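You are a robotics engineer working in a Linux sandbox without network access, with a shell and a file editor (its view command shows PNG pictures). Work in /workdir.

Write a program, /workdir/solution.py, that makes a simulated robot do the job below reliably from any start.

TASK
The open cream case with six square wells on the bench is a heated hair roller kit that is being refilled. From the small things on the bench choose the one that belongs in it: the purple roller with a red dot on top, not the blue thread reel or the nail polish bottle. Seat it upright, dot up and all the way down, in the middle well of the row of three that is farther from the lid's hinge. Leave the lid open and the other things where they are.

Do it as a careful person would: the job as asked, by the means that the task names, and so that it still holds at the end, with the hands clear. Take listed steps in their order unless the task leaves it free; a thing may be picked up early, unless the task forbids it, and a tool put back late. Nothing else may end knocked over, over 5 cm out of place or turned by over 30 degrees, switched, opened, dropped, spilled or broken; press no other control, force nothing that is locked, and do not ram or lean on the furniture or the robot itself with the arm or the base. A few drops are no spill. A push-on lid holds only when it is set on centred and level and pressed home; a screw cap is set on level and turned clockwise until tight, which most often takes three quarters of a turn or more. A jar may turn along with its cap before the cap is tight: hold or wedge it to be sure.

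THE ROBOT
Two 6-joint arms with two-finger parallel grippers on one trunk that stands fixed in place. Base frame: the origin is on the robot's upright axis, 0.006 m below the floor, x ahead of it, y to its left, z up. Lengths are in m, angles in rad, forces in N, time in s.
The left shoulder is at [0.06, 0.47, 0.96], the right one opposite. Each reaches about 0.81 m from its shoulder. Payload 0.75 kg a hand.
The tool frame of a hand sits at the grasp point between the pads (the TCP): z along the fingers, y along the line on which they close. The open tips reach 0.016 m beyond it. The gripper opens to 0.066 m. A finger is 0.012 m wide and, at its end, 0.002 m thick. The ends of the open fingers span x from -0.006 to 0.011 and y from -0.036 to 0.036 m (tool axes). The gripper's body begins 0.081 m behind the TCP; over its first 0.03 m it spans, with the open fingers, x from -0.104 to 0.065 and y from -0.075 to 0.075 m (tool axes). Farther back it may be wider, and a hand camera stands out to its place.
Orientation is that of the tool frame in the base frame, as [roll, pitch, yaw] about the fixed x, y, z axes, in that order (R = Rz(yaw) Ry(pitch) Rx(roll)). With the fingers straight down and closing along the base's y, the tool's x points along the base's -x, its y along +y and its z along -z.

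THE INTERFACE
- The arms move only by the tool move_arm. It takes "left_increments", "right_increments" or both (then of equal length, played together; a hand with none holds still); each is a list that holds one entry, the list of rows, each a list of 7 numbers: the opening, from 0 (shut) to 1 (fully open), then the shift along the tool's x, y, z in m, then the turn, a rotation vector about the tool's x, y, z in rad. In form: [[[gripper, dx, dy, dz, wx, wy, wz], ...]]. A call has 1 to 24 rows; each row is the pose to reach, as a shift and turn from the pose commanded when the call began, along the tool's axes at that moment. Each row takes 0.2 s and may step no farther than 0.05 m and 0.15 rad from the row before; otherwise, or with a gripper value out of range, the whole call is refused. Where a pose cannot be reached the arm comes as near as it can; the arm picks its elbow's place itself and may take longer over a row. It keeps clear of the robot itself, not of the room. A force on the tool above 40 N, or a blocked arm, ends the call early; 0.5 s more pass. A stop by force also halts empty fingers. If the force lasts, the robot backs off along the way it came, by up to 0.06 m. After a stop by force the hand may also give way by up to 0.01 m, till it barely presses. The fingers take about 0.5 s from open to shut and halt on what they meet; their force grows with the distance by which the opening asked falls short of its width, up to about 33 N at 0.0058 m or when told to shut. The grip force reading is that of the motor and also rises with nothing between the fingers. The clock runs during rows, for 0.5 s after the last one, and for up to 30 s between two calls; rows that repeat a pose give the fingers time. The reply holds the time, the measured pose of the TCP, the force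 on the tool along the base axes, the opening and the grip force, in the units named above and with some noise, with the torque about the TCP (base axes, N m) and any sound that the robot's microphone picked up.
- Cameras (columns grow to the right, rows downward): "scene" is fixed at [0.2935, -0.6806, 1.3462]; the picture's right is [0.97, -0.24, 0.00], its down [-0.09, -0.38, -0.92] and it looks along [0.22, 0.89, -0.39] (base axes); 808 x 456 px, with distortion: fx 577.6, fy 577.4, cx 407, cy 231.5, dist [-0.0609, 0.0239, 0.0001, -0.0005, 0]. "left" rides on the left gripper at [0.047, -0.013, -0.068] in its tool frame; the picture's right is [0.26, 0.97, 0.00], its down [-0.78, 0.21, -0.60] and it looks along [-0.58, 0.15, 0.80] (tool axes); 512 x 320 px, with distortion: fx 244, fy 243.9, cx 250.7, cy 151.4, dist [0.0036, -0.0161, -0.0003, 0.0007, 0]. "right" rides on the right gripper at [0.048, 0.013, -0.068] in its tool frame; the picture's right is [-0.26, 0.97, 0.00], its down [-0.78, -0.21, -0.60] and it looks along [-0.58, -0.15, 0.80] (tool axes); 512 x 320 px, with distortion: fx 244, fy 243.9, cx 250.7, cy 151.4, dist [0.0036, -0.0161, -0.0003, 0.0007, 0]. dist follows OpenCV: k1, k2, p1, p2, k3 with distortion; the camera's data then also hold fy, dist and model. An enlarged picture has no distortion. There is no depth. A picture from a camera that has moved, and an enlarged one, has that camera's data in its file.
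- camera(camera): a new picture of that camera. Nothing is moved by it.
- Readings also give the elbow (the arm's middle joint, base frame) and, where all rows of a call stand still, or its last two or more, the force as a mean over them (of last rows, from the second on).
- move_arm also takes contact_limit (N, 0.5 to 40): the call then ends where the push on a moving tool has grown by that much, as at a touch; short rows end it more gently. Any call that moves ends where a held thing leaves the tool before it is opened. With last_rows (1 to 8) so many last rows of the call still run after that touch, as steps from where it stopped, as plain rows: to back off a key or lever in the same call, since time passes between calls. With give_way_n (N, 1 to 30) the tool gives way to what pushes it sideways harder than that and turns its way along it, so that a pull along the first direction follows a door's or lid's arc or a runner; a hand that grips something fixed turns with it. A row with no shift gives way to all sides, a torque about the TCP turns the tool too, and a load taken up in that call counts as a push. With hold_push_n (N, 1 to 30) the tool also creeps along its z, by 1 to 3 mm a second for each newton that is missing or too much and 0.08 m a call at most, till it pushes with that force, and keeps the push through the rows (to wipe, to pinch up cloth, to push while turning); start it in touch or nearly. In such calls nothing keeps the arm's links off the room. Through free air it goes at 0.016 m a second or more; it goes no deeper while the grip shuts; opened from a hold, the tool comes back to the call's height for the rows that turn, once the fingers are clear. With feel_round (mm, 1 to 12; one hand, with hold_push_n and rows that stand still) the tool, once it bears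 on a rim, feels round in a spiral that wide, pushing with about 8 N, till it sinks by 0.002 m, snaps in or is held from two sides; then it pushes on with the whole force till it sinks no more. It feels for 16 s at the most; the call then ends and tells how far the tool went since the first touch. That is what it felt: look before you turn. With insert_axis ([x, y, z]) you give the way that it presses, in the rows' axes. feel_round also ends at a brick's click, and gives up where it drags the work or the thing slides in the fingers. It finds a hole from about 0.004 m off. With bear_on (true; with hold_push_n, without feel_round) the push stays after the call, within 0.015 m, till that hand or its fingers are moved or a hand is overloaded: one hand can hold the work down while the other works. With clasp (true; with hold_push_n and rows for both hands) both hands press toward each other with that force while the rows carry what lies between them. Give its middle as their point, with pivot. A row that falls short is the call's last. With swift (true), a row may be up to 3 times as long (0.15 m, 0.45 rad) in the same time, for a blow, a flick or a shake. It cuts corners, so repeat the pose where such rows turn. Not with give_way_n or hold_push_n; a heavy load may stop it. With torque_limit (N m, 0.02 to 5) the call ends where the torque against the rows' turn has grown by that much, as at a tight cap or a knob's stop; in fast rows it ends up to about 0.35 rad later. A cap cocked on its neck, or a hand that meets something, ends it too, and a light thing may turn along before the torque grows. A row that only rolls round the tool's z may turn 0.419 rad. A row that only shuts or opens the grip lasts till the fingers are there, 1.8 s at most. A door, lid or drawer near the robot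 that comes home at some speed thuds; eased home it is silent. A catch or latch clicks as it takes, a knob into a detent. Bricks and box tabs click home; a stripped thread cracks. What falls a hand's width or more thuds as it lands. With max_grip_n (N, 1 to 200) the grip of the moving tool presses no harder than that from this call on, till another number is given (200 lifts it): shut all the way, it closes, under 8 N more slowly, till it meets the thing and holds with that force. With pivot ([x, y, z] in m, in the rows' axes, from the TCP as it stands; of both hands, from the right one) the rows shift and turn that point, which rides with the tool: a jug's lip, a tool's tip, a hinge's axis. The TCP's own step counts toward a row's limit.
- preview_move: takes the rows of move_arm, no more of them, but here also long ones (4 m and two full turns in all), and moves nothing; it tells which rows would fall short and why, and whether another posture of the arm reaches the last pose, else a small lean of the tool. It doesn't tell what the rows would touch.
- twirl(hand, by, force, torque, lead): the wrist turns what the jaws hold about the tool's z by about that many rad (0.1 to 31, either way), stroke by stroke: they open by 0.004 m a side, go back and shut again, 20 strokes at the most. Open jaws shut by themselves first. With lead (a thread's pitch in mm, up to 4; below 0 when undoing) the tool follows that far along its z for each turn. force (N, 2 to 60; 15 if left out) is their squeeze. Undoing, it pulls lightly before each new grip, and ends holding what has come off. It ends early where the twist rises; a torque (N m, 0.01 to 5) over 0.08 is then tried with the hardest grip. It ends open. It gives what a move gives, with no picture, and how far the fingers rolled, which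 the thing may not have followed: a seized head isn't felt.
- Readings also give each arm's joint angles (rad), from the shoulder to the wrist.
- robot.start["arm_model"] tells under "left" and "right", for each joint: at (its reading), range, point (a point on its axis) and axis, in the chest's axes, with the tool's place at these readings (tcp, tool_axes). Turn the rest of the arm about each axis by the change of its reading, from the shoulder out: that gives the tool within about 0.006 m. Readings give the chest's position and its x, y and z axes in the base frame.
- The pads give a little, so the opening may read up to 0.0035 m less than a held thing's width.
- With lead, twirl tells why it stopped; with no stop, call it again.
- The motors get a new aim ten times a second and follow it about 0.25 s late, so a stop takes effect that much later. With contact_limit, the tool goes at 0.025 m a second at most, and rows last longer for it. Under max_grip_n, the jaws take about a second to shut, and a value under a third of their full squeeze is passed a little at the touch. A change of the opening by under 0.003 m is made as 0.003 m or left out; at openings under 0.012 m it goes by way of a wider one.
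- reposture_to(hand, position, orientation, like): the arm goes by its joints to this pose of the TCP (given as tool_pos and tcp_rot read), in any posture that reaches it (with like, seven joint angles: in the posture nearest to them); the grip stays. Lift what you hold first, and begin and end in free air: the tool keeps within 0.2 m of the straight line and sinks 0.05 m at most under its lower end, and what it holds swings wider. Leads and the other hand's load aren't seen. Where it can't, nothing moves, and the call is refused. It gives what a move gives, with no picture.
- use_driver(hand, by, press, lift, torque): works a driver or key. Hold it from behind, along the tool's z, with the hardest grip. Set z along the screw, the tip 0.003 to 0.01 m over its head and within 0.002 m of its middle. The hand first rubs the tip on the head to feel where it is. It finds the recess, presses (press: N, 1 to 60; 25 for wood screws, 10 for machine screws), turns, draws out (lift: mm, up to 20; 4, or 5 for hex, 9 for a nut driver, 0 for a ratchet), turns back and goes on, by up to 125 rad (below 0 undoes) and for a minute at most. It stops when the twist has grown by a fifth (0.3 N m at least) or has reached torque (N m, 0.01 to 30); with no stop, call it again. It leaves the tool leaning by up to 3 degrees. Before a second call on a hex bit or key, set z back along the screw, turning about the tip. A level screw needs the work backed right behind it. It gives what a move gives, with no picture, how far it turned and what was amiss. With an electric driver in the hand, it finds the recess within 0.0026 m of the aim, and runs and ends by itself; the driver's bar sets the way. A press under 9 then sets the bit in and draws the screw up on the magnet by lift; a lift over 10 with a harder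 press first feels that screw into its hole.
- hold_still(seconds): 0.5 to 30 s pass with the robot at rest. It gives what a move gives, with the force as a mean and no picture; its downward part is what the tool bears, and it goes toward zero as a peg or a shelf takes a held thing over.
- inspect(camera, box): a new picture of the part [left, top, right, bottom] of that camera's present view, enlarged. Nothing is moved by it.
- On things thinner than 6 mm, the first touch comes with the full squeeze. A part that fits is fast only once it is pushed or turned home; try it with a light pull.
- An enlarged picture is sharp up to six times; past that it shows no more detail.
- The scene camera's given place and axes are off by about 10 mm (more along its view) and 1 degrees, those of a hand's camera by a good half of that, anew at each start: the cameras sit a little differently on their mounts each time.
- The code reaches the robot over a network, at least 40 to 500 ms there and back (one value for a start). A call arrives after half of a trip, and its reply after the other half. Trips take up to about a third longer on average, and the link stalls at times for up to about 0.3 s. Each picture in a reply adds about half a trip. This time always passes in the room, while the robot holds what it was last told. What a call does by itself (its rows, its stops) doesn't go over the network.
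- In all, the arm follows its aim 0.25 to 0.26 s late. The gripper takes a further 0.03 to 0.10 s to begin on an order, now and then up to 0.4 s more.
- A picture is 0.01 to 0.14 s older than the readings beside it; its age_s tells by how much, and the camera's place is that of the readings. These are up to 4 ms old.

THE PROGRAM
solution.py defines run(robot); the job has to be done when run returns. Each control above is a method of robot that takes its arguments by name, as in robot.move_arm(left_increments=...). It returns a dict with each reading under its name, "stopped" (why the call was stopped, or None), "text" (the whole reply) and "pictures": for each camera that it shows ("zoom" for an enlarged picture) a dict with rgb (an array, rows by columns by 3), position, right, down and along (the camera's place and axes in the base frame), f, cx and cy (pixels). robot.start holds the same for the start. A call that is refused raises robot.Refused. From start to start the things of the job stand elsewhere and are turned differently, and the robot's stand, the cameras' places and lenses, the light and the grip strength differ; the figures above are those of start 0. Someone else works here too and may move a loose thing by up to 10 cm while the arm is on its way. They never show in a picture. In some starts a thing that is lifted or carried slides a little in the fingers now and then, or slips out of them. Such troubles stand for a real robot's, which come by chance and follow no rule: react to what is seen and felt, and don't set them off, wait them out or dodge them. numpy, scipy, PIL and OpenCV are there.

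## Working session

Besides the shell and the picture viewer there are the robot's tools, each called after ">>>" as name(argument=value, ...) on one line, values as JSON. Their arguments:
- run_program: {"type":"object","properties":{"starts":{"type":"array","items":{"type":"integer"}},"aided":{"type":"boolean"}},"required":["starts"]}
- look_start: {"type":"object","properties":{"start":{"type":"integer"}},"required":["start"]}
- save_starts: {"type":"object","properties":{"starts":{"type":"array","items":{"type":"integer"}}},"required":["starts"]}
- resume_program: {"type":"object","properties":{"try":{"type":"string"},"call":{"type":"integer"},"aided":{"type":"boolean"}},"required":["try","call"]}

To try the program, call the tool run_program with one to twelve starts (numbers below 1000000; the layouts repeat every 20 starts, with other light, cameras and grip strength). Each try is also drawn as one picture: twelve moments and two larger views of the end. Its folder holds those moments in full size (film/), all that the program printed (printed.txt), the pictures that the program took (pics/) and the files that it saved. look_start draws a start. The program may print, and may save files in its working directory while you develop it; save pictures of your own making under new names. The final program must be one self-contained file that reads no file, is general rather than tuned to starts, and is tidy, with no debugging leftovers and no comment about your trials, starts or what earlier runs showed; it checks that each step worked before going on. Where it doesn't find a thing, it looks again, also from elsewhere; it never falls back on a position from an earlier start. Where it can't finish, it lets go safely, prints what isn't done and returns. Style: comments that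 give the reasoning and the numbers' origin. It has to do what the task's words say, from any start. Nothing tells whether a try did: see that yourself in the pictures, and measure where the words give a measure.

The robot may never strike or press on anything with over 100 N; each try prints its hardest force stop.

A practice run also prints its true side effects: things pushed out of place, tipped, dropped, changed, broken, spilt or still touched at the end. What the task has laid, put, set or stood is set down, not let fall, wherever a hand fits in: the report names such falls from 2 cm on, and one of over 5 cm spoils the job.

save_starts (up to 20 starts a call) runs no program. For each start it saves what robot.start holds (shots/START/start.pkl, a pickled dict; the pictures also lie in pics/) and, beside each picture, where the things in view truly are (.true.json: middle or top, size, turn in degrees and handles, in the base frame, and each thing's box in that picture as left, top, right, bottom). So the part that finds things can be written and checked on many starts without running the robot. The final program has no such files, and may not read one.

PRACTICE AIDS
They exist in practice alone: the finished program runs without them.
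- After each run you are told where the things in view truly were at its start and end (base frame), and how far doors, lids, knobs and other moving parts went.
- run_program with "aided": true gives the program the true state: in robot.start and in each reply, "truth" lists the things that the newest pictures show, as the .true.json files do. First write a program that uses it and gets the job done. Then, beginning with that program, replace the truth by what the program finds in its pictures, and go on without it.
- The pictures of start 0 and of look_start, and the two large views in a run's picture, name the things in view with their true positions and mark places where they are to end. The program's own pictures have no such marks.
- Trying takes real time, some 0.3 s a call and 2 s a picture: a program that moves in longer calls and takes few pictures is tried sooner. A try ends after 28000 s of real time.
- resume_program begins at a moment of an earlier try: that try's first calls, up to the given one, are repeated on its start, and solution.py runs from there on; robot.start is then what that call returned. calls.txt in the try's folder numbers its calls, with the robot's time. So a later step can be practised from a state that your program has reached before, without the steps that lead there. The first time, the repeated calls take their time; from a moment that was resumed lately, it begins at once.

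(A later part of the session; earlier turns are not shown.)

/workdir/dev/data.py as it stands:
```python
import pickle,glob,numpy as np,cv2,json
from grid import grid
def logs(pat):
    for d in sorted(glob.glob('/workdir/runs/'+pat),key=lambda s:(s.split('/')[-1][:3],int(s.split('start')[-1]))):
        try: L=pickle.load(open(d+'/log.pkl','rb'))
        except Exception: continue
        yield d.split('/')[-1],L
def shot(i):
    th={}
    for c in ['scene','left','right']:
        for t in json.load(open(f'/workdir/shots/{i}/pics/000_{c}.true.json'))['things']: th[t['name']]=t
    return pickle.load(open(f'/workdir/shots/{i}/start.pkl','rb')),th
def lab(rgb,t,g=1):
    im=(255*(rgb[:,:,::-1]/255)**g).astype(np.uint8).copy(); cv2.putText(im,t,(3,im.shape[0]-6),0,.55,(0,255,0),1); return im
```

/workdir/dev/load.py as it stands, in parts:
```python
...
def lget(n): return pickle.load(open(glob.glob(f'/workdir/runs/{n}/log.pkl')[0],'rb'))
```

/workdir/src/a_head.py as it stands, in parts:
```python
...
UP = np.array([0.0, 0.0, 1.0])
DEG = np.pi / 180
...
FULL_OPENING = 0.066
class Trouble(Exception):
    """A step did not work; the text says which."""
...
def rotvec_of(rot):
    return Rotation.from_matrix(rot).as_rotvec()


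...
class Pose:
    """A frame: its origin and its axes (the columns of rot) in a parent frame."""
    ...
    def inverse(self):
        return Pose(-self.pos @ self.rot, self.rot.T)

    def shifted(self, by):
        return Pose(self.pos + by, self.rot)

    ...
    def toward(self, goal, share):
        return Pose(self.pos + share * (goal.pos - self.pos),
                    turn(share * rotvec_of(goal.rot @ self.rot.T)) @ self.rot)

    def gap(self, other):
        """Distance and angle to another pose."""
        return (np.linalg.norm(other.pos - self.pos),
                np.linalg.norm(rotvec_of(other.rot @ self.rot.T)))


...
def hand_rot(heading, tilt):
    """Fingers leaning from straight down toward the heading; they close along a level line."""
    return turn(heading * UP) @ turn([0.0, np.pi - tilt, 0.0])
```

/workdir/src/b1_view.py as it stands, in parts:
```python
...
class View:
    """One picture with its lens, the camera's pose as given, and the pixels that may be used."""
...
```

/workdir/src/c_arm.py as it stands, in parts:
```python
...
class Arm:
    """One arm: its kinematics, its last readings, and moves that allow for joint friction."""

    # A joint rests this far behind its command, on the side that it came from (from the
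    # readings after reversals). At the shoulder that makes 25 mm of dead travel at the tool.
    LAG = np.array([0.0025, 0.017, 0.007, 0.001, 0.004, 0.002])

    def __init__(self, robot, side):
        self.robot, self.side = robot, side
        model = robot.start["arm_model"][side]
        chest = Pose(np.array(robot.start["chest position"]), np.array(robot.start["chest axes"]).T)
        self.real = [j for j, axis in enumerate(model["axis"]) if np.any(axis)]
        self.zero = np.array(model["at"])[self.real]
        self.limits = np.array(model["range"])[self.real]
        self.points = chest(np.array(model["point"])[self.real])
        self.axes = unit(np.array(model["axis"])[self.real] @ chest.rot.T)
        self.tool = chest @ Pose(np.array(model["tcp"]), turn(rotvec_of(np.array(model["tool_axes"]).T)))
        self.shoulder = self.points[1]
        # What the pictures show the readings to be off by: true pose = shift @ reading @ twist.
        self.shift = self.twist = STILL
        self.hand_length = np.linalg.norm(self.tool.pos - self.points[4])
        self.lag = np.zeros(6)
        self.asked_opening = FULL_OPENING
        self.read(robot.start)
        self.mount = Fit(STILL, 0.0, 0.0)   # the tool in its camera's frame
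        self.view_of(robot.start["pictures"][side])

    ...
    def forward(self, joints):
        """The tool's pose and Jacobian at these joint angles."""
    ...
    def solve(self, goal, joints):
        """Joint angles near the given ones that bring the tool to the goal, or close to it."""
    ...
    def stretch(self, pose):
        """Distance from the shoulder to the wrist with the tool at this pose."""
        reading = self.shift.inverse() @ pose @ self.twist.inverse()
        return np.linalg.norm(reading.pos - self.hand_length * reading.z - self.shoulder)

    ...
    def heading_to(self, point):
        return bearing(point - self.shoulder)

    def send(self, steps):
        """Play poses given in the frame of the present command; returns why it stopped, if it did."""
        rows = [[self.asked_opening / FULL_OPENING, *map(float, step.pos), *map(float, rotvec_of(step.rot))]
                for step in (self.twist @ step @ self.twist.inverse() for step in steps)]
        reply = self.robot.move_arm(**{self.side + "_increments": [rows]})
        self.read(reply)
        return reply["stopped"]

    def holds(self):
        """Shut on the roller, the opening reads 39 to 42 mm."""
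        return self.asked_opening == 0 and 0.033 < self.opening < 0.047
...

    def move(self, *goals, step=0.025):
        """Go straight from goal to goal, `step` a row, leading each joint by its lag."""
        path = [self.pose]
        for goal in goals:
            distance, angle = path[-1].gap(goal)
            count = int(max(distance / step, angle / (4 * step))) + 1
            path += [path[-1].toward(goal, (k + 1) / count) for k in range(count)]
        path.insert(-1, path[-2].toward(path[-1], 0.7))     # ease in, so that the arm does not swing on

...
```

View /workdir/dev/a.png

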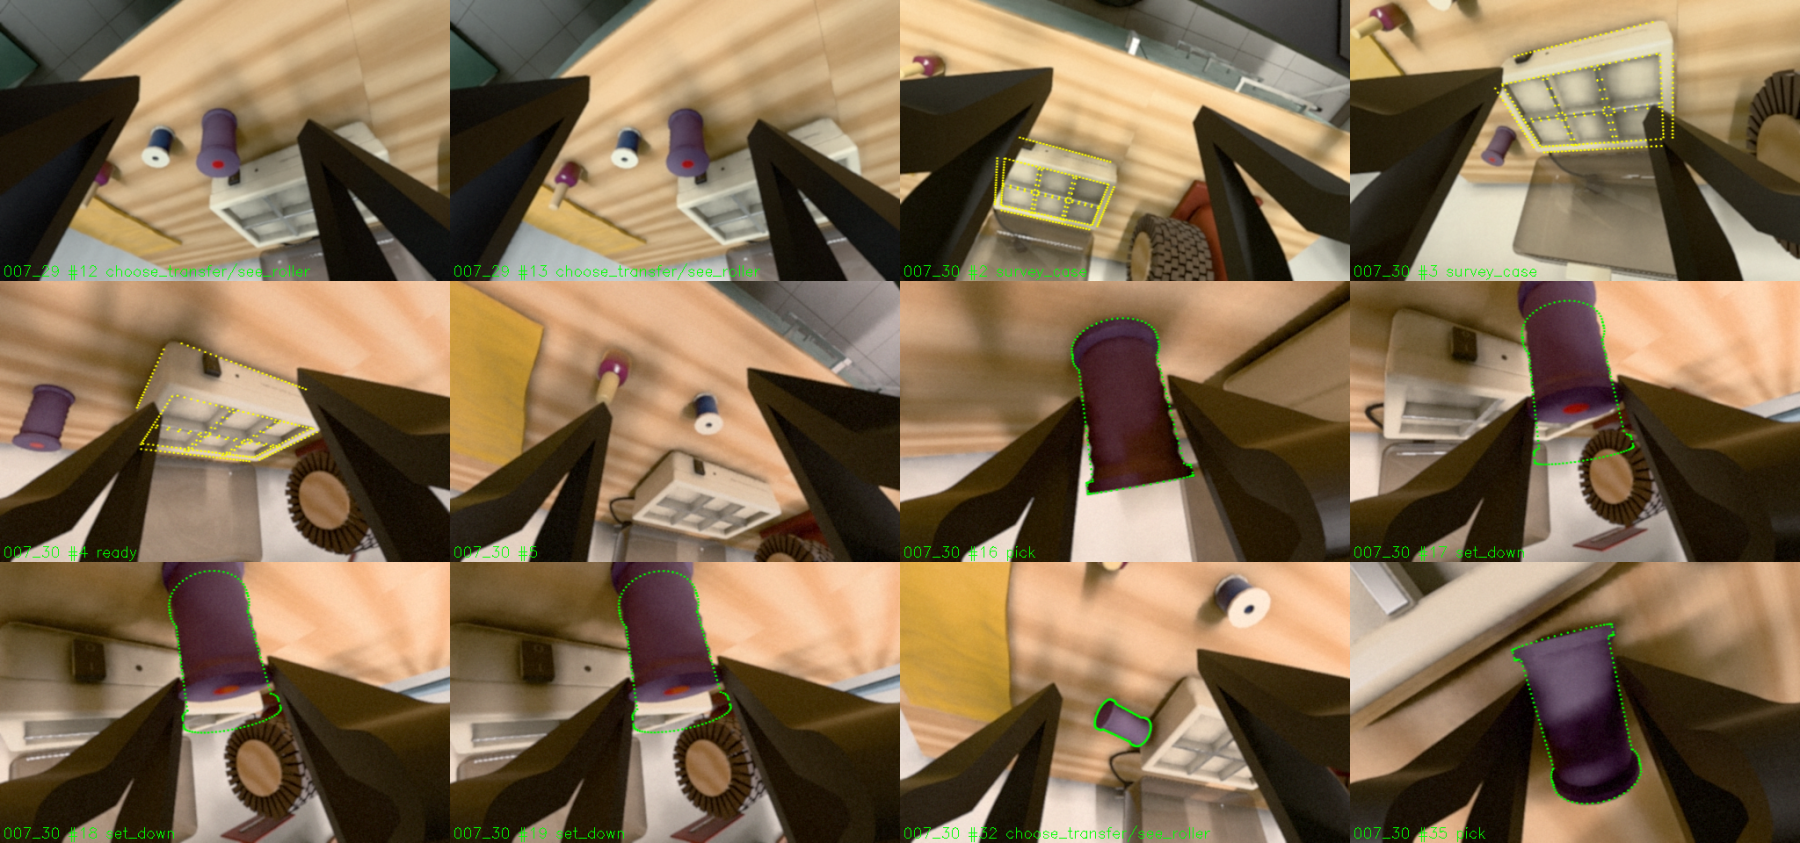

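```bash
cd /workdir && cat runs/007_start30/trace.txt | cut -c1-150 | sed -n 101,160p; echo .....; cat runs/007_start31/trace.txt | cut -c1-150 | sed -n 10,45p; grep -c "left the tool" runs/00[5-7]*/printed.txt | grep -v ":0"
```

```text
! move the right arm was stopped: stopped in row 21 (right hand): the force on the tool passed its limit at 40 N (the readings are from after the stop
! carry the right arm was stopped: stopped in row 21 (right hand): the force on the tool passed its limit at 40 N (the readings are from after the sto
move r [571 -48 888] t28 s577 err [-3.2 0. -3.7]
#36 ['set_down'] roller 0.79 0.88 [562.4 -84. 879.7] [12.3 55.8]
move r [571 -48 867] t28 s574 err [2.5 0. 1.5]
#37 ['set_down'] roller 0.82 0.87 [568. -83.3 864.9] [12.4 55.8]
GRIP right 0.056 0.0557
move r [549 -64 942] t28 s562 err [ 0. -1.7 -12. ]
move r [ 464 -110 960] t15 s526 err [-1.1 -1.5 2.1]
#38 spot roller[560 -45]
#38 ['see_roller'] roller 0.63 1.00 [557.4 -76.2 857.7] [ 7.1 56.7]
#38 spot
PLAN right bench 24.9+53.0 t33 0.056 [409 -79 856] {'bottle': [395, -130], 'reel': [374, -18]}
move r [534 -49 919] t33 s550 err [-0.7 1.6 5.6]
#39 ['pick'] roller 0.61 1.00 [564. -82.1 859.9] [ 9.9 56.3]
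move r [567 -47 866] t33 s564 err [0.8 1.1 3.7]
#40 ['pick'] roller 0.93 1.00 [563.4 -82.6 862.7] [12.6 55.9]
move r [567 -48 867] t33 s565 err [0.4 2.1 3. ]
#41 ['pick'] roller 0.93 1.00 [563.6 -82.5 862.8] [12.8 55.8]
GRIP right 0.0 0.0397
#42 ['pick'] roller 0.90 0.87 [564.2 -82.9 862. ] [12.4 55.9]
move r [409 -79 876] t9 s568 err [-0.1 -2.3 -3.6]
#43 ['set_down'] roller 0.94 0.86 [424.3 -47.4 867.2] [-21.9 -52.8]
move r [409 -79 861] t9 s565 err [ 2. 1. 10.3]
#44 ['set_down'] roller 0.96 0.87 [426.4 -43.9 863.5] [-21.8 -53. ]
move r [409 -79 860] t9 s565 err [ 2.2 1.4 11. ]
#45 ['set_down'] roller 0.95 0.87 [426.6 -43.4 863.3] [-21.6 -53.1]
move r [409 -79 860] t9 s565 err [ 2.3 1.6 11.3]
#46 ['set_down'] roller 0.96 0.87 [426.6 -43.1 863.6] [-21.5 -53.1]
move r [409 -79 860] t9 s565 err [ 2.2 1.7 11.3]
#47 ['set_down'] roller 0.94 0.87 [426.5 -43. 863.7] [-21.6 -53.1]
! move the right arm was stopped: stopped in row 3 (right hand): the force on the tool passed its limit at 40 N (the readings are from after the stop)
! set_down the right arm was stopped: stopped in row 3 (right hand): the force on the tool passed its limit at 40 N (the readings are from after the s
move r [569 -46 887] t33 s568 err [-2.9 -3. -8.6]
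#48 ['set_down'] roller 0.93 0.87 [568.2 -86.3 864. ] [ 4.2 56.4]
move r [569 -46 873] t33 s566 err [1.7 0.9 3.4]
#49 ['set_down'] roller 0.91 0.86 [573.3 -82.3 861.5] [ 3.3 56.2]
move r [569 -46 873] t33 s566 err [1.6 3.8 3.2]
#50 ['set_down'] roller 0.77 0.87 [573.5 -79.4 861.5] [ 3.2 56.2]
move r [569 -46 873] t33 s566 err [0. 3.1 2.9]
#51 ['set_down'] roller 0.82 0.86 [572.2 -80.1 861.5] [ 2.6 56.3]
move r [569 -46 873] t33 s566 err [-1.7 0.7 3. ]
#52 ['set_down'] roller 0.93 0.86 [569.9 -82.5 861.4] [ 3.4 56.2]
GRIP right 0.056 0.0555
move r [534 -57 948] t33 s550 err [ 0.3 -1.9 -12. ]
move r [ 461 -109 965] t15 s526 err [-0.6 -0.2 2.7]
#53 spot roller[565 -47]
#53 ['see_roller'] roller 0.73 1.00 [568.2 -79. 857.2] [ 1.8 57.3]
move r [ 463 -101 970] t9 s552 err [-1.4 -0.6 3.3]
#54 spot roller[563 -46]
#54 ['see_roller'] roller 0.77 1.00 [567.8 -77.5 856. ] [ 2.2 57.3]
move r [ 508 -158 960] t15 s543 err [0.4 0.2 0.8]
#55 spot reel[341 -12]? roller[567 -47]
#55 ['see_roller'] roller 0.76 1.00 [566.4 -80. 860.6] [-3. 56.5]
#55 spot reel[341 -12]?
PLAN right bench 19.0+13.5 t49 0.056 [408 83 876] {'bottle': [395, -130], 'reel': [374, -18]}
move r [522 -38 917] t49 s543 err [ 1.7 -0. 0.4]
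#56 ['pick'] roller 0.69 0.69 [580.1 -91.8 854.1] [-4.2 56.9]
! pick the roller is no longer where it was
move r [474 -37 980] t49 s533 err [-0.3 0. -5.4]
.....
#4 ['ready'] case 0.84 0.83 [538.1 82.4 902.6] [0.3 2.1]
CAL right [6.8 1.6 4.1] [-1.8 -1.8 -1.2] mount 0.97
#4 spot roller[645 -59]?
move r [ 308 -202 1002] t5 s422 err [-0. -2.2 2.9]
#5 spot bottle[ 402 -138] roller[678 -46]
#scene spot bottle[ 400 -149] reel[400 -53] roller[672 -70]
move r [ 526 -131 988] t20 s551 err [ 0.9 0.7 -6. ]
#6 spot roller[673 -58]
#6 ['see_roller'] roller 0.88 1.00 [667. -60.4 852.8] [ 0.7 -0. ]
#6 spot
PLAN right bench 3.7+9.5 t54 0.066 [410 38 904] {'reel': [394, -40], 'bottle': [402, -138]}
move r [633 -89 947] t54 s531 err [-2.5 1.1 -3.1]
#7 ['pick'] roller 0.74 0.71 [671.9 -60. 847.9] [-0.4 0.3]
move r [668 -62 899] t54 s568 err [1.9 0.4 1. ]
#8 ['pick'] roller 0.93 0.87 [671.2 -64.1 849. ] [0.8 1.4]
move r [668 -65 900] t54 s567 err [-1.5 0.4 -8.2]
#9 ['pick'] roller 0.91 1.00 [669.9 -63.8 849. ] [0.5 1.1]
move r [667 -65 900] t54 s565 err [0.1 0.9 0.5]
#10 ['pick'] roller 0.94 0.89 [670.7 -63.8 848.7] [1.1 1.5]
GRIP right 0.0 0.0398
#11 ['pick'] roller 0.90 0.57 [670.2 -63.1 848.7] [1.3 1.3]
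move r [410 38 964] t54 s467 err [-0.3 -1.9 5.6]
#12 ['set_down'] roller 0.95 0.57 [413.2 38.7 917.8] [-0. 2.1]
move r [410 38 898] t54 s455 err [ 1.1 -0.2 4.7]
#13 ['set_down'] roller 0.93 0.57 [413.4 40.9 851.5] [1.3 1.5]
move r [410 38 898] t54 s455 err [2.1 0.6 5.9]
#14 ['set_down'] roller 0.93 0.58 [415. 41.8 852.7] [0.8 1.4]
move r [410 38 898] t54 s455 err [2.3 0.7 6.3]
#15 ['set_down'] roller 0.92 0.58 [415.3 41.9 852.9] [0.7 1.4]
move r [410 38 898] t54 s455 err [1.7 0.4 5.8]
#16 ['set_down'] roller 0.95 0.58 [414.8 41.7 852.3] [0.8 1.4]
move r [410 38 898] t54 s455 err [1. 0.2 5.1]
! set_down the roller did not come down on the bench
move r [667 -64 963] t55 s574 err [ -7.8 -3.8 -40.2]
#17 ['set_down'] roller 0.82 0.56 [660.2 -66.2 868.8] [6. 1.2]
move r [667 -64 902] t55 s565 err [1.5 0.5 0.5]
runs/005_start0/printed.txt:1
runs/005_start1/printed.txt:1
runs/005_start15/printed.txt:1
runs/007_start23/printed.txt:2
runs/007_start30/printed.txt:3
runs/007_start31/printed.txt:1
```

```bash
cd /workdir/dev && python - <<'E'
from load import *
for n,ks in (('007_start31',range(6,22)),('007_start25',range(13,23))):
  L=lget(n)
  for k in ks:
    e=L[k]; v=View(e['pic']); d=Pose(*e['pose']).inverse()@v.pose
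    print(k,d.pos*1000,rotvec_of(d.rot)/DEG,end=' | ')
  print()
s,T=shot(0)
print(s['arm_model']['right'])
E
cat fric.py | head -30; sed -n 46,60p ../runs/007_start31/trace.txt | cut -c1-150
```

```text
6 [-7.6 -6.   8.9] [ 1.2 -2.6 -0.6] | 7 [-7.  -3.   5.8] [ 1.3 -2.5 -0.6] | 8 [-6.8 -3.1  5.4] [ 1.2 -2.6 -0.6] | 9 [-6.8 -3.2  5.5] [ 1.2 -2.6 -0.6] | 10 [-7.  -3.1  5.5] [ 1.2 -2.6 -0.6] | 11 [-7.1 -3.   5.4] [ 1.3 -2.5 -0.5] | 12 [-5.3 -3.5  6.4] [ 1.2 -2.5 -0.5] | 13 [-5.3 -3.5  6.4] [ 1.2 -2.4 -0.6] | 14 [-5.  -3.2  6.2] [ 1.3 -2.6 -0.7] | 15 [-5.1 -3.5  6.3] [ 1.2 -2.6 -0.5] | 16 [-5.2 -3.2  6.1] [ 1.3 -2.5 -0.5] | 17 [-7.  -3.2  5.9] [ 1.3 -2.6 -0.6] | 18 [-6.7 -2.8  5.4] [ 1.2 -2.5 -0.5] | 19 [-7.5 -5.7  8.5] [ 1.2 -2.6 -0.6] | 20 [-6.9 -2.4  5.1] [ 1.2 -2.5 -0.6] | 21 [-6.8 -2.6  5.5] [ 1.2 -2.5 -0.6] | 
13 [-0.8 -4.3  7.7] [-1.   2.2 -1.6] | 14 [-0.8 -3.9  7.6] [-1.   2.1 -1.6] | 15 [ 1.1 -3.7  9.4] [-1.2  2.1 -1.6] | 16 [ 1.  -4.4  8.7] [-1.   2.2 -1.6] | 17 [ 1.1 -4.5  8.9] [-1.   2.1 -1.7] | 18 [2.6 0.4 8.9] [-1.   2.2 -1.6] | 19 [ 1.1 -4.5  8.9] [-1.1  2.2 -1.6] | 20 [ 1.2 -4.3  9.2] [-1.   2.2 -1.6] | 21 [ 1.2 -4.4  8.7] [-0.9  2.2 -1.6] | 22 [ 1.  -4.5  8.6] [-0.9  2.2 -1.6] | 
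{'at': [0.86533, 0.0651, 0.0, 1.40464, 0.00052, 1.68302, 0.86516], 'range': [[-3.05433, 3.05433], [-1.81514, 1.22173], [0.0, 0.0], [0.03491, 3.10669], [-3.05433, 3.05433], [-1.8326, 2.19911], [-3.05433, 3.05433]], 'point': [[0.06, -0.47, -0.048], [0.06, -0.47, 0.0], [0.06, -0.47, 0.0], [0.1112, -0.4099, 0.2955], [0.2402, -0.2584, 0.3157], [0.3047, -0.1827, 0.3258], [0.3039, -0.1835, 0.221]], 'axis': [[0.0, 0.0, 1.0], [-0.7613, 0.6484, 0.0], [0.0, 0.0, 0.0], [-0.7613, 0.6484, 0.0], [0.6451, 0.7574, 0.1009], [-0.7613, 0.6483, 0.0005], [-0.0075, -0.0081, -0.9999]], 'slides': [False, False, False, False, False, False, False], 'tcp': [0.3033, -0.1843, 0.126], 'tool_axes': [[-1.0, 0.0006, 0.0067], [0.0006, 1.0, -0.0081], [-0.0067, -0.0081, -0.9999]]}
import sys; from kin import *
from scipy.optimize import least_squares
np.set_printoptions(linewidth=200,suppress=True,precision=1)
for n,f in enumerate(['004_start0','004_start13']):
    L=pickle.load(open(f'runs/{f}/log.pkl','rb')); S=L[0][1]; c=Chain(S,'right')
    p0=np.array(S['right_tool_pos']);R0=Rot.from_euler('xyz',S['right_tcp_rot']).as_matrix()
    E=[];q=c.q0
    for e in L[1:]:
        if e[0]=='move' and e[1]=='right':
            rep=e[4]; qr=np.array(rep['right_joint angles'])[c.use]
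            qm=c.ik(np.array(rep['right_tool_pos']),Rot.from_euler('xyz',rep['right_tcp_rot']).as_matrix(),qr); E.append((e[2],e[3],qm,qm-q,rep)); q=qm
    sg=np.array([np.sign(e[3])*(np.abs(e[3])>.01) for e in E])
    def lag(x):
        dR=turn(x[3:6]); return np.array([c.ik(p0+x[:3]+dR@(p-p0),dR@R,qm)-qm for p,R,qm,_,_ in E])
    r=least_squares(lambda x:((lag(x)-sg*x[6:])*np.abs(sg)).ravel(),np.zeros(12),diff_step=None,x_scale=1,jac='3-point')
    print(S['right_tcp_rot'],Rot.from_matrix(turn(r.x[3:6])@R0).as_euler('xyz').round(4).tolist(),r.x*1000,r.fun.reshape(-1,6).std(0)*1000)
    if n==0:
        for l,e in list(zip(lag(r.x),E))[:22]: print(l*1000,(e[3]*1000).round(),e[4]['right_ft_force'],e[4]['right_ft_torque'])
#18 ['set_down'] roller 0.94 0.57 [673.2 -60.8 849.1] [ 2.1 -0. ]
GRIP right 0.056 0.0554
move r [625 -98 961] t55 s521 err [-1. -1.2 -7.5]
move r [ 506 -132 1001] t20 s541 err [ 1.3 -0.5 0.8]
#19 spot roller[672 -54]
#19 ['see_roller'] roller 0.87 1.00 [667.6 -56.7 852.3] [1.2 0.2]
#19 spot
PLAN right bench 3.2+10.6 t59 0.066 [409 38 903] {'reel': [394, -40], 'bottle': [402, -138]}
move r [631 -87 943] t59 s518 err [-3.6 -1. 0.8]
#20 ['pick'] roller 0.81 0.66 [672.4 -54.4 848.8] [-0.7 0.4]
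move r [668 -56 899] t59 s560 err [ 2.7 0.4 -0.1]
#21 ['pick'] roller 0.92 0.84 [672.9 -60. 848.9] [0.4 1.3]
move r [669 -61 899] t59 s559 err [-0.2 1. -8.1]
#22 ['pick'] roller 0.92 1.00 [672. -59.4 848.7] [-0.2 0.9]
move r [668 -61 899] t59 s558 err [ 0.2 -0.1 1. ]
```

```bash
cd /workdir && cat > dev/exp_fric.py <<'E'

import pickle
def run(robot):
    arm=Arm(robot,'right'); rng=np.random.default_rng(int(abs(robot.start['right_ft_force'][0])*100)); L=[]
    send=arm.send; C=[arm.pose]; P=[]
    def logged(steps):
        r=send(steps); P.extend(C[0]@s for s in steps); C[0]=arm.pose if r else C[0]@steps[-1]; return r
    arm.send=logged
    read=arm.read; F=[0]
    def rd(rep): F[0]=rep['right_ft_force'],rep['text']; read(rep)
    arm.read=rd
    def go(g,step):
        q0=arm.joints; P.clear(); st=None
        try: arm.move(g,step=step)
        except Trouble as e: st=str(e); print(st[:90])
        qs=[];q=q0
        for p in P: q=arm.solve(p,q); qs.append(q)
        L.append(dict(q0=q0,q=arm.joints,qc=np.array(qs),goal=arm.solve(g,arm.joints),err=arm.pose.pos-g.pos,s=arm.stretch(g),f=F[0],st=st,step=step))
    for k in range(16):
        while 1:
            p=np.array([rng.uniform(.35,.72),rng.uniform(-.5,-.15),rng.uniform(.98,1.04)]); g=Pose(p,hand_rot(arm.heading_to(p)+rng.uniform(-.2,.2),rng.uniform(10,60)*DEG))
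            s=arm.stretch(g)
            if (.42<s<.54 if k%2==0 else .545<s<.59): break
        go(g,.025)
        g=g.shifted(-.04*UP); go(g,.012)
        for j in range(2): go(arm.pose.shifted(rng.normal(size=3)*.003),.012)
    pickle.dump(L,open('fr.pkl','wb'))
E
cat src/a_head.py src/b*.py src/c_arm.py dev/exp_fric.py > solution.py
```

```text
(no output)
```

>>> run_program(starts=[25,31,30])

```text
start 25: the program ran to its end; ended at 111 s after 64 calls; force stops 0; side effects: none; picture: runs/008_start25/film.png
truly, at the start (base frame, m): hair roller middle [0.639, -0.029, 0.883], turned 26.0 degrees; roller set front middle well top [0.548, 0.131, 0.895], turned -84.0 degrees; lid middle [0.443, -0.101, 0.901], turned -174.0 degrees; nail polish bottle middle [0.443, -0.101, 0.868], turned -174.0 degrees; thread reel middle [0.431, 0.008, 0.871], turned -174.0 degrees; roller set switch middle [0.513, 0.067, 0.877], turned to -0.0 degrees (shut 0.0, open 16.0); heated roller set middle [0.579, 0.134, 0.88], turned -84.0 degrees; polishing brush middle [0.576, 0.35, 0.976], turned to 0.0 degrees (shut 0.0, open 360.0); shoe duster middle [0.584, -0.224, 0.854], its own corners [[0.704, -0.137, 0.856], [0.45, -0.172, 0.854], [0.463, -0.303, 0.854], [0.718, -0.268, 0.856]], 100% lying open; shoe polisher switch middle [0.486, 0.466, 0.951], turned to -0.0 degrees (shut 0.0, open 16.0)
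truly, at the end (base frame, m): hair roller middle [0.639, -0.029, 0.883], turned 26.0 degrees; roller set front middle well top [0.548, 0.131, 0.895], turned -84.0 degrees; shoe duster middle [0.584, -0.224, 0.854], its own corners [[0.704, -0.137, 0.856], [0.45, -0.172, 0.854], [0.463, -0.303, 0.854], [0.718, -0.268, 0.856]], 100% lying open; lid middle [0.443, -0.101, 0.901], turned -174.0 degrees; nail polish bottle middle [0.443, -0.101, 0.868], turned -174.0 degrees; heated roller set cord middle [0.72, 0.079, 0.861]; roller set switch middle [0.513, 0.067, 0.877], turned to -0.0 degrees (shut 0.0, open 16.0); thread reel middle [0.431, 0.008, 0.871], turned -174.0 degrees; heated roller set lid middle [0.708, 0.148, 0.976], turned to 98.0 degrees (shut 0.0, open 100.0); heated roller set middle [0.579, 0.134, 0.88], turned -84.0 degrees; heated roller set plug middle [0.774, 0.156, 0.868], turned 9.0 degrees; polishing brush middle [0.576, 0.35, 0.976], turned to 0.0 degrees (shut 0.0, open 360.0); shoe polisher switch middle [0.486, 0.466, 0.951], turned to -0.0 degrees (shut 0.0, open 16.0)
truly, parts that move: roller set switch turns from 0 (shut) to 16 (open) degrees: -0 at the start, -0 to -0 on the way, -0 at the end; polishing brush turns from 0 (shut) to 360 (open) degrees: 0 at the start, 0 to 0 on the way, 0 at the end; shoe polisher switch turns from 0 (shut) to 16 (open) degrees: -0 at the start, -0 to -0 on the way, -0 at the end; heated roller set lid turns from 0 (shut) to 100 (open) degrees: 98 at the start, 98 to 98 on the way, 98 at the end; locker four door turns from 0 (shut) to 88 (open) degrees: 0 at the start, 0 to 0 on the way, 0 at the end

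start 31: the program ran to its end; ended at 95 s after 64 calls; force stops 0; side effects: none; picture: runs/008_start31/film.png
truly, at the start (base frame, m): hair roller middle [0.664, -0.065, 0.884], turned -13.0 degrees; roller set front middle well top [0.509, 0.086, 0.896], turned -86.0 degrees; lid middle [0.395, -0.142, 0.902], turned -176.0 degrees; thread reel middle [0.387, -0.032, 0.872], turned -176.0 degrees; nail polish bottle middle [0.395, -0.142, 0.869], turned -176.0 degrees; polishing brush middle [0.545, 0.304, 0.977], turned to 0.0 degrees (shut 0.0, open 360.0); heated roller set middle [0.54, 0.088, 0.881], turned -86.0 degrees; heated roller set lid middle [0.664, 0.096, 0.981], turned to 93.9 degrees (shut 0.0, open 100.0); shoe polisher middle [0.541, 0.374, 0.968], turned -86.0 degrees; shoe duster middle [0.531, -0.27, 0.855], its own corners [[0.655, -0.187, 0.857], [0.399, -0.212, 0.855], [0.408, -0.344, 0.855], [0.663, -0.319, 0.857]], 100% lying open; locker three door middle [0.559, 0.073, 1.435], turned to 0.0 degrees (shut 0.0, open 88.0); heated roller set cord middle [0.677, 0.016, 0.862]
truly, at the end (base frame, m): hair roller middle [0.664, -0.065, 0.884], turned -13.0 degrees; roller set front middle well top [0.509, 0.086, 0.896], turned -86.0 degrees; shoe duster middle [0.531, -0.27, 0.855], its own corners [[0.655, -0.187, 0.857], [0.399, -0.212, 0.855], [0.408, -0.344, 0.855], [0.663, -0.319, 0.857]], 100% lying open; polishing brush middle [0.545, 0.304, 0.977], turned to 0.0 degrees (shut 0.0, open 360.0); thread reel middle [0.387, -0.032, 0.872], turned -176.0 degrees; heated roller set middle [0.54, 0.088, 0.881], turned -86.0 degrees; lid middle [0.395, -0.142, 0.902], turned -176.0 degrees; heated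 roller set lid middle [0.664, 0.096, 0.981], turned to 93.9 degrees (shut 0.0, open 100.0); shoe polisher middle [0.541, 0.374, 0.968], turned -86.0 degrees; nail polish bottle middle [0.395, -0.142, 0.869], turned -176.0 degrees; heated roller set cord middle [0.677, 0.016, 0.862]; locker three door middle [0.559, 0.073, 1.435], turned to 0.0 degrees (shut 0.0, open 88.0)
truly, parts that move: polishing brush turns from 0 (shut) to 360 (open) degrees: 0 at the start, 0 to 0 on the way, 0 at the end; heated roller set lid turns from 0 (shut) to 100 (open) degrees: 93.9 at the start, 93.9 to 93.9 on the way, 93.9 at the end; locker three door turns from 0 (shut) to 88 (open) degrees: 0 at the start, 0 to 0 on the way, 0 at the end

start 30: the program ran to its end; ended at 111 s after 64 calls; force stops 0; side effects: none; picture: runs/008_start30/film.png
truly, at the start (base frame, m): hair roller middle [0.622, -0.095, 0.873], turned -131.0 degrees; roller set front middle well top [0.51, 0.091, 0.885], turned -88.0 degrees; thread reel middle [0.385, -0.024, 0.861], turned -178.0 degrees; roller set switch middle [0.471, 0.029, 0.867], turned to -0.0 degrees (shut 0.0, open 16.0); lid middle [0.39, -0.134, 0.891], turned -178.0 degrees; heated roller set middle [0.541, 0.092, 0.87], turned -88.0 degrees; polishing brush middle [0.552, 0.308, 0.966], turned to 0.0 degrees (shut 0.0, open 360.0); nail polish bottle middle [0.39, -0.134, 0.858], turned -178.0 degrees; shoe polisher switch middle [0.47, 0.43, 0.941], turned to -0.0 degrees (shut 0.0, open 16.0); heated roller set lid middle [0.669, 0.097, 0.967], turned to 97.3 degrees (shut 0.0, open 100.0); locker three door middle [0.559, 0.077, 1.425], turned to 0.0 degrees (shut 0.0, open 88.0)
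truly, at the end (base frame, m): hair roller middle [0.622, -0.095, 0.873], turned -131.0 degrees; roller set front middle well top [0.51, 0.091, 0.885], turned -88.0 degrees; shoe duster middle [0.522, -0.266, 0.844], its own corners [[0.648, -0.186, 0.846], [0.392, -0.204, 0.844], [0.397, -0.336, 0.844], [0.653, -0.318, 0.846]], 100% lying open; thread reel middle [0.385, -0.024, 0.861], turned -178.0 degrees; roller set switch middle [0.471, 0.029, 0.867], turned to -0.0 degrees (shut 0.0, open 16.0); lid middle [0.39, -0.134, 0.891], turned -178.0 degrees; heated roller set middle [0.541, 0.092, 0.87], turned -88.0 degrees; polishing brush middle [0.552, 0.308, 0.966], turned to 0.0 degrees (shut 0.0, open 360.0); nail polish bottle middle [0.39, -0.134, 0.858], turned -178.0 degrees; heated roller set cord middle [0.677, 0.016, 0.852]; heated roller set plug middle [0.78, 0.045, 0.858], turned -27.0 degrees; heated roller set lid middle [0.669, 0.097, 0.967], turned to 97.3 degrees (shut 0.0, open 100.0); locker three door middle [0.559, 0.077, 1.425], turned to 0.0 degrees (shut 0.0, open 88.0)
truly, parts that move: roller set switch turns from 0 (shut) to 16 (open) degrees: -0 at the start, -0 to -0 on the way, -0 at the end; polishing brush turns from 0 (shut) to 360 (open) degrees: 0 at the start, 0 to 0 on the way, 0 at the end; shoe polisher switch turns from 0 (shut) to 16 (open) degrees: -0 at the start, -0 to -0 on the way, -0 at the end; heated roller set lid turns from 0 (shut) to 100 (open) degrees: 97.3 at the start, 97.3 to 97.3 on the way, 97.3 at the end; locker three door turns from 0 (shut) to 88 (open) degrees: 0 at the start, 0 to 0 on the way, 0 at the end; locker four door turns from 0 (shut) to 88 (open) degrees: 0 at the start, 0 to 0 on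 the way, 0 at the end
```

```bash
cd /workdir/dev && python - <<'E'
import pickle,numpy as np
np.set_printoptions(linewidth=200,suppress=True,precision=0)
L=pickle.load(open('../runs/008_start31/fr.pkl','rb'))
print(L[5]['f'][1][:200])
for e in L[:40]:
    k=[0,1,2,4]
    print('s%d'%(e['s']*1000),'dq',((e['q']-e['q0'])*1000)[k].astype(int),'lag',((e['qc'][-1]-e['q'])*1000)[k].round().astype(int),'err',(e['err']*1000).round().astype(int),'q2 %.2f'%e['q'][2])
E
```

```text
t: 11.5
left_tool_pos: [0.3173, 0.1592, 1.0825]
left_tcp_rot: [3.131, -0.005, 3.141]
left_ft_force: [-1.3, 1.0, -1.9]
left_ft_torque: [-0.25, -0.1, -0.01]
left_opening: 0.0661
left_grip_force: 0.1
lef
s481 dq [ -945    55   416 -1344] lag [ -1   7 -17  -4] err [ -2   0 -10] q2 1.51
s467 dq [   0   32   58 -104] lag [  4   9   0 -10] err [0 0 2] q2 1.57
s463 dq [  2   0  23 -21] lag [  5 -27   2 -10] err [1 0 0] q2 1.59
s462 dq [  4   5   4 -10] lag [ 3  4  3 -8] err [ 1  0 -1] q2 1.60
s582 dq [   6  254 -852 1018] lag [10 -4  0 -4] err [ 1  1 -2] q2 0.74
s565 dq [   1  -27  178 -153] lag [ 10 -40  16 -13] err [ 1  0 -1] q2 0.92
s566 dq [ 8 -8  5 -2] lag [  8 -35  -6   5] err [0 0 0] q2 0.93
s565 dq [ -2   0  19 -20] lag [ 5  1 -7  5] err [-1 -1 -1] q2 0.95
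s438 dq [ -26 -490  774 -384] lag [  2 -28  -1   1] err [-3  2  1] q2 1.72
s421 dq [  -4   48   76 -127] lag [-1  7  1 -5] err [-1 -1  1] q2 1.80
s420 dq [ 4  1  7 -4] lag [ 4  4  0 -5] err [ 0 -1 -2] q2 1.81
s415 dq [  1 -10  23 -14] lag [  4 -25   0  -4] err [0 0 1] q2 1.83
s567 dq [ 309  477 -904  595] lag [  4  17 -26  13] err [-1 -1 -1] q2 0.92
s554 dq [  -3   25   87 -105] lag [-2  7  4 -7] err [ 1  1 -1] q2 1.01
s555 dq [ 5  0  9 -7] lag [  4 -24   4  -3] err [ 0  0 -3] q2 1.02
s553 dq [-2  0  8 -4] lag [ -1 -28   3  -7] err [ 0 -1 -3] q2 1.03
s502 dq [-294 -226  354 -592] lag [  4 -35   3  -8] err [ 0 -1 -5] q2 1.38
s489 dq [   8   28   65 -104] lag [ 6  7  5 -7] err [1 2 6] q2 1.45
s490 dq [-6  2  0 -1] lag [ -1   4   7 -10] err [ 0  1 -1] q2 1.45
s493 dq [ -3   6 -13   9] lag [ -2   6 -13  -1] err [-1  0 -2] q2 1.44
s561 dq [ -99   61 -465  739] lag [  5   6 -17   6] err [ 1 -1  0] q2 0.97
s545 dq [   4    4  118 -118] lag [  6   3   8 -10] err [1 1 2] q2 1.09
s539 dq [  0 -21  56 -24] lag [  6 -39   2  -3] err [ 0  0 -8] q2 1.15
s533 dq [ -2 -15  33 -20] lag [  1 -38   2  -3] err [0 1 1] q2 1.18
s457 dq [ 240 -328  443  -69] lag [  7 -30   8  -5] err [0 0 4] q2 1.62
s440 dq [  -2   41   92 -126] lag [ 0  8  1 -2] err [-2  0  0] q2 1.72
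s440 dq [ 0  7 -7  7] lag [  1   4 -12   2] err [ 0  0 -2] q2 1.71
s439 dq [15  4  2 -9] lag [9 6 4 0] err [ 2 -1  0] q2 1.71
s563 dq [  56  399 -766  275] lag [  9   6 -13   3] err [ 0 -1 -4] q2 0.94
s550 dq [   1   11   99 -117] lag [  6   1  16 -16] err [1 1 1] q2 1.04
s555 dq [  0  17 -21  10] lag [ 0  1 -1 -8] err [-1  2 -4] q2 1.02
s551 dq [ 16   0  31 -22] lag [  2 -39  12 -12] err [-1  2 -7] q2 1.05
s536 dq [-322 -278  129  266] lag [  2 -33 -23  14] err [ 0 -1 -2] q2 1.18
s517 dq [   5    5  102 -105] lag [ 7  7 -5 -1] err [-1  0  4] q2 1.29
s517 dq [ 0  7  0 -6] lag [10  4 -2 -3] err [ 1 -1  0] q2 1.29
s519 dq [ 0  0 -4 11] lag [ 11 -32 -21   7] err [-1  0 -5] q2 1.28
s550 dq [-115  137 -241   45] lag [  4  -4 -10   2] err [2 1 2] q2 1.04
s535 dq [   1    1  132 -134] lag [ 1  0  2 -4] err [0 0 2] q2 1.17
s533 dq [  2  -1  18 -13] lag [  7 -35  -5   0] err [-1  0 -3] q2 1.19
s528 dq [  2 -15  32 -17] lag [ 10 -37  -3   3] err [ 0 -2 -3] q2 1.22
```

```bash
cd /workdir/dev && python - <<'E'
import pickle,numpy as np
np.set_printoptions(linewidth=200,suppress=True,precision=0)
for n in (25,30,31):
  L=pickle.load(open(f'../runs/008_start{n}/fr.pkl','rb'))
  print(n)
  for i,e in enumerate(L):
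    k=[0,1,2,4]
    if abs(e['err'][2])>.0085: print(i,'s%d'%(e['s']*1000),'dq',((e['q']-e['q0'])*1000)[k].astype(int),'lag',((e['qc'][-1]-e['q'])*1000)[k].round().astype(int),'err',(e['err']*1000).round().astype(int),'q2 %.2f'%e['q'][2],'last',(np.diff(e['qc'][-5:,1])*1000).round().astype(int))
  for j in range(6):
    d=np.array([e['q'][j]-e['q0'][j] for e in L]); lag=np.array([e['qc'][-1][j]-e['q'][j] for e in L])*1000; sm=np.array([i%4>0 for i in range(len(L))])
    print('  j',j,*['%s %.1f±%.1f (%d)'%(nm,lag[m].mean(),lag[m].std(),m.sum()) for nm,m in(('+fast',(d>.02)&~sm),('+slow',(d>.004)&sm),('-fast',(d<-.02)&~sm),('-slow',(d<-.004)&sm))])
E
```

```text
25
38 s534 dq [ -3   0  48 -28] lag [  0 -40   2  -6] err [ -1  -1 -13] q2 1.19 last [-5]
  j 0 +fast 5.6±1.7 (9) +slow 5.0±2.4 (18) -fast 3.4±2.9 (7) -slow 1.2±1.7 (11)
  j 1 +fast 6.9±3.8 (8) +slow 7.2±2.9 (18) -fast -23.5±11.9 (8) -slow -33.1±7.3 (9)
  j 2 +fast 0.8±5.8 (8) +slow 7.5±3.6 (34) -fast -9.1±6.0 (8) -slow -6.7±2.2 (8)
  j 3 +fast -14.6±5.0 (8) +slow -22.7±26.8 (14) -fast -34.9±20.7 (8) -slow -101.2±232.9 (21)
  j 4 +fast 1.8±4.2 (9) +slow 1.7±4.6 (12) -fast -2.1±7.3 (7) -slow -7.4±5.9 (34)
  j 5 +fast 21.9±19.0 (9) +slow 80.7±219.3 (24) -fast 3.4±4.2 (6) -slow 11.7±26.2 (17)
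30
6 s551 dq [ 19  -1  41 -30] lag [ -1 -37  15  -8] err [  1   1 -11] q2 1.06 last [-5]
14 s549 dq [  0   1  37 -17] lag [ -5 -49  17  -9] err [  0   1 -12] q2 1.06 last [-7]
46 s565 dq [  0   0  27 -13] lag [ -1 -43   1  -5] err [-1  0 -9] q2 0.94 last [-3]
  j 0 +fast 0.1±1.9 (6) +slow -0.4±1.5 (12) -fast -6.5±2.1 (9) -slow -5.8±1.4 (8)
  j 1 +fast 2.8±8.4 (9) +slow 1.9±3.2 (23) -fast -35.7±3.7 (7) -slow -41.3±7.3 (10)
  j 2 +fast 6.6±4.0 (7) +slow 8.3±6.0 (32) -fast -12.9±14.0 (9) -slow -10.4±8.2 (12)
  j 3 +fast 20.8±9.1 (4) +slow 22.5±5.5 (8) -fast 14.4±3.8 (7) -slow 18.3±3.0 (9)
  j 4 +fast 1.2±7.3 (10) +slow -2.0±5.2 (10) -fast -8.5±3.7 (5) -slow -7.0±4.7 (33)
  j 5 +fast -0.9±4.6 (10) +slow -7.2±3.9 (20) -fast -8.3±8.6 (5) -slow -9.4±6.0 (9)
31
0 s481 dq [ -945    55   416 -1344] lag [ -1   7 -17  -4] err [ -2   0 -10] q2 1.51 last [36 41 32 14]
  j 0 +fast 6.6±2.6 (5) +slow 5.8±2.1 (13) -fast 3.1±2.4 (9) -slow 1.0±1.9 (6)
  j 1 +fast 5.5±6.4 (9) +slow 6.4±2.9 (23) -fast -23.1±12.6 (7) -slow -36.8±5.2 (7)
  j 2 +fast -2.7±10.9 (8) +slow 1.8±6.4 (35) -fast -13.5±7.1 (8) -slow -14.0±5.7 (9)
  j 3 +fast -15.6±3.9 (7) +slow -21.4±10.2 (10) -fast -29.7±9.2 (7) -slow -25.1±12.7 (20)
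  j 4 +fast 4.6±5.3 (10) +slow 2.8±4.8 (8) -fast -5.5±5.3 (6) -slow -4.1±5.4 (36)
  j 5 +fast 16.3±8.3 (7) +slow 12.4±11.7 (19) -fast 0.4±2.3 (8) -slow 7.4±10.1 (15)
```

```bash
cd /workdir/dev && python - <<'E'
import pickle,numpy as np
from scipy.optimize import least_squares
np.set_printoptions(linewidth=200,suppress=True,precision=1)
D=[pickle.load(open(f'../runs/008_start{n}/fr.pkl','rb')) for n in (25,30,31)]
# play model: joint follows command with a dead band; offset filtered
def sim(j,x,gain,slow_only=True):
  R=[]
  for L in D:
    off=0
    for i,e in enumerate(L):
      lo,hi=-(x[0]+x[1]*(e['s']-.55)*10)/1000,(x[0]+x[2]*(e['s']-.55)*10)/1000
      if i==0: off=x[3]/1000
      q=e['q0'][j]; moved=False
      for c in e['qc'][:,j]+off: q=np.clip(q,c-hi,c-lo)
      r=e['q'][j]-q
      if abs(e['q'][j]-e['q0'][j])>.004: off+=gain*r
      if i%4 or not slow_only: R.append(r*1000)
  return np.array(R)
for j,x0 in((0,2.5),(1,17),(2,7),(4,4)):
  print(j,'now %.1f'%sim(j,[x0,0,0,0],1).std())
  for g in (1,.5,.3,.15):
    r=least_squares(lambda x:sim(j,x,g),[x0,0,0,0],diff_step=None,loss='soft_l1',f_scale=5); print('  ',g,r.x,'%.1f'%r.fun.std(),'all %.1f'%sim(j,r.x,g,False).std())
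E
```

```text
0 now 2.5
   1 [ 2.3 -4.2  3.6 34.1] 2.5 all 5.9
   0.5 [ 2.6 -0.3 -0.4 -2. ] 2.1 all 2.4
   0.3 [ 2.7 -0.5 -0.5 -1.6] 2.1 all 2.4
   0.15 [ 2.7 -0.5 -0.7 -0.8] 2.1 all 2.4
1 now 5.5
   1 [21.9 -6.  11.5 59.4] 3.4 all 10.7
   0.5 [22.5  9.9 -2.4 20.2] 2.5 all 3.9
   0.3 [22.7 10.3 -2.7 21. ] 2.5 all 3.8
   0.15 [22.9 10.6 -2.9 21.5] 2.6 all 3.9
2 now 6.8
   1 [ 9.2 11.1 -7.3 16.1] 6.0 all 8.8
   0.5 [ 9.2 -1.   2.8  0.8] 5.2 all 6.3
   0.3 [ 8.9 -1.9  3.  -0.4] 5.1 all 6.1
   0.15 [ 8.4 -3.   3.1 -1.6] 5.1 all 6.1
4 now 5.7
   1 [  4.1 -10.9  14.3 130.8] 5.4 all 19.3
   0.5 [ 4.3  3.7 -2.  10.1] 4.9 all 5.4
   0.3 [ 3.9  3.6 -2.8  8.7] 4.7 all 5.2
   0.15 [ 3.5  3.5 -3.5  8.2] 4.6 all 5.2
```

```bash
cd /workdir && python - <<'E'
import re
p='src/c_arm.py'; s=open(p).read()
s=s.replace('''    # A joint rests this far behind its command, on the side that it came from (from the
    # readings after reversals). At the shoulder that makes 25 mm of dead travel at the tool.
    LAG = np.array([0.0025, 0.017, 0.007, 0.001, 0.004, 0.002])
''','''    # A joint rests this far behind its command, on the side that it came from (from the
    # readings after reversals). At the shoulder that makes 30 mm of dead travel at the tool.
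    LAG = np.array([0.0026, 0.022, 0.009, 0.002, 0.004, 0.003])
''')
s=s.replace('''        self.lag = np.zeros(6)
        self.asked_opening = FULL_OPENING
        self.read(robot.start)
''','''        self.asked_opening = FULL_OPENING
        self.read(robot.start)
        self.aim = self.joints + self.LAG * [0, 1, 0, 0, 0, 0]      # the joints' command
''')
a=s.index('    def move(self')
s=s[:a]+'''    def lag(self, pose, sense):
        """The joints' lag when moving in this sense. Lifting, the shoulder's grows with its lever."""
        lag = np.sign(sense) * self.LAG
        lag[1] -= (sense[1] < 0) * 0.08 * (self.stretch(pose) - 0.55)
        return lag

    def move(self, *goals, step=0.025):
        """Go straight from goal to goal, `step` a row, leading each joint by its lag."""
        path = [self.pose]
        for goal in goals:
            distance, angle = path[-1].gap(goal)
            count = int(max(distance / step, angle / (4 * step))) + 1
            path += [path[-1].toward(goal, (k + 1) / count) for k in range(count)]
        path.insert(-1, path[-2].toward(path[-1], 0.7))     # ease in, so that the arm does not swing on

        joints, run = self.joints, np.zeros(6)
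        lag = np.clip(self.aim - joints, -self.LAG - 0.02, self.LAG + 0.02)     # more than LAG while it presses
        aims = [joints + lag]
        for pose in path[1:]:
            change = self.solve(pose, joints) - joints
            joints = joints + change
            run = np.where(run * change < 0, 0.0, run) + change     # travel since the last reversal
            lag = np.where(np.abs(run) > 0.001, self.lag(pose, run), lag)
            # Taking up the lag may make a row longer than the 0.05 m and 0.15 rad allowed.
            distance, angle = self.forward(aims[-1])[0].gap(self.forward(joints + lag)[0])
            count = int(max(distance / 0.042, angle / 0.135)) + 1
            aims += list(np.linspace(aims[-1], joints + lag, count + 1)[1:])

        commands = [self.forward(aim)[0] for aim in aims]
        for first in range(0, len(commands) - 1, 24):
            origin = commands[first].inverse()
            self.send([origin @ command for command in commands[first + 1:first + 25]])
        # Rows count from a command that is never told. Where a joint has run, its lag is a second clue to it.
        self.aim = self.solve(commands[-1], self.joints)
        self.aim += 0.5 * (np.abs(run) > 0.004) * np.clip(self.joints + lag - self.aim, -0.01, 0.01)


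'''
s=s.replace('''        """Play poses given in the frame of the present command; returns why it stopped, if it did."""''','''        """Play poses given in the frame of the present command."""''')
s=s.replace('''        self.read(reply)
        return reply["stopped"]
''','''        self.read(reply)
        if reply["stopped"]:
            self.aim = self.joints      # a stop makes the measured pose the commanded one
            raise Trouble(f"the {self.side} arm {reply['stopped']}")
''')
open(p,'w').write(s)
E
grep -h "stopped" runs/*/printed.txt | cut -c1-260 | sed 's/row [0-9]*/row N/' | sort | uniq -c; cd dev; cat t8.py; cat plantest.py
```

```text
      3     raise Trouble(f"the {self.side} arm was stopped: {stopped}")
      1 2.37 times; it has an f, cx and cy of its own {'position': array([ 0.2935, -0.6806,  1.3462]), 'right': array([ 0.9717, -0.236 ,  0.    ]), 'down': array([-0.0928, -0.3819, -0.9195]), 'along': array([ 0.217 ,  0.8935, -0.393 ]), 'f': 1367.4, 'cx': 109.2, 'cy':
      3 <run_path>.Trouble: the right arm was stopped: stopped in row N (right hand): the held thing left the tool; the commanded pose is now the measured one
      2 Starting over: the left arm was stopped: stopped in row N (left hand): the held thing left the tool; the commanded pose is now the measured one.
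      3 Starting over: the right arm was stopped: stopped in row N (right hand): the force on the tool passed its limit at 40 N (the readings are from after the stop); the commanded pose is now the measured one.
      4 Starting over: the right arm was stopped: stopped in row N (right hand): the held thing left the tool; the commanded pose is now the measured one.
      1 taken dict_keys(['stopped', 'text', 'taken', 'truth', 'pictures'])
from load import *
N={'roller':'hair roller','reel':'thread reel','bottle':'nail polish bottle'}
def go(v,T):
    r=spot_things(v,tcase(T)); return '|'.join(('%d%s'%(np.linalg.norm((r[n][0]-T[N[n]]['centre'])[:2])*1000,'' if r[n][1] else '?') if n in r else '-') for n in N)
print(*[go(View(shot(i)[0]['pictures']['scene']),shot(i)[1]) for i in range(20)])
print(*[go(eview(n,e),e['truth']) for n,L in logs('005*') for e in L if e['tag'] in('look','survey')])
from load import *
import types
def setup(i):
    s,th=shot(i); r=types.SimpleNamespace(start=s); L,R=Arm(r,'left'),Arm(r,'right')
    lay=Layout(tcase(th),{'reel':np.array(th['thread reel']['centre']),'bottle':np.array(th['nail polish bottle']['centre'])})
    return L,R,lay,np.array(th['hair roller']['centre'])-[0,0,.032]
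def fg(g,a,lay): return 'sw%d t%d h%d o%d s%d c%.1f'%(round(((bearing(g.pose.rot[:,1])-np.pi/2-a.heading_to(g.pose.pos))/DEG+180)%360-180),round(angle_between(-UP,g.pose.z)/DEG),round(1000*(g.pose(PAD)[2]-lay.bench)),g.opening*1000,a.stretch(g.pose)*1000,g.cost)
def ft(p,lay): return 'None' if p is None else '%s %s [%s] -> %s [%s]'%(p.arm.side[0],'SEAT' if p.seats else '',fg(p.take,p.arm,lay),(lay.case.inverse()(p.put.pose(PAD))[:2]*1000).astype(int),fg(p.put,p.arm,lay))
if __name__=='__main__':
  for i in range(20):
    L,R,lay,foot=setup(i); t=time.time(); sp=free_spots(L,lay,foot); t1=time.time()
    P=[plan_transfer(a,L,lay,upright(foot),sp) for a in(L,R)]; p=min(filter(None,P),key=lambda p:p.cost); t2=time.time()
    rt=carry_route(lay,np.vstack([hand_points(p.arm.side,.042),p.take.pose.inverse()(foot+np.vstack(Roller.SOLIDS))]),p.take.pose,p.put.pose,.031 if p.seats else .02)
    print(i,ft(p,lay),[q and round(float(q.cost),1) for q in P],'lift %d'%((rt[0].pos-p.take.pose.pos)[2]*1000),'%.1f %.1f %.1fs'%(t1-t,t2-t1,time.time()-t2))
```

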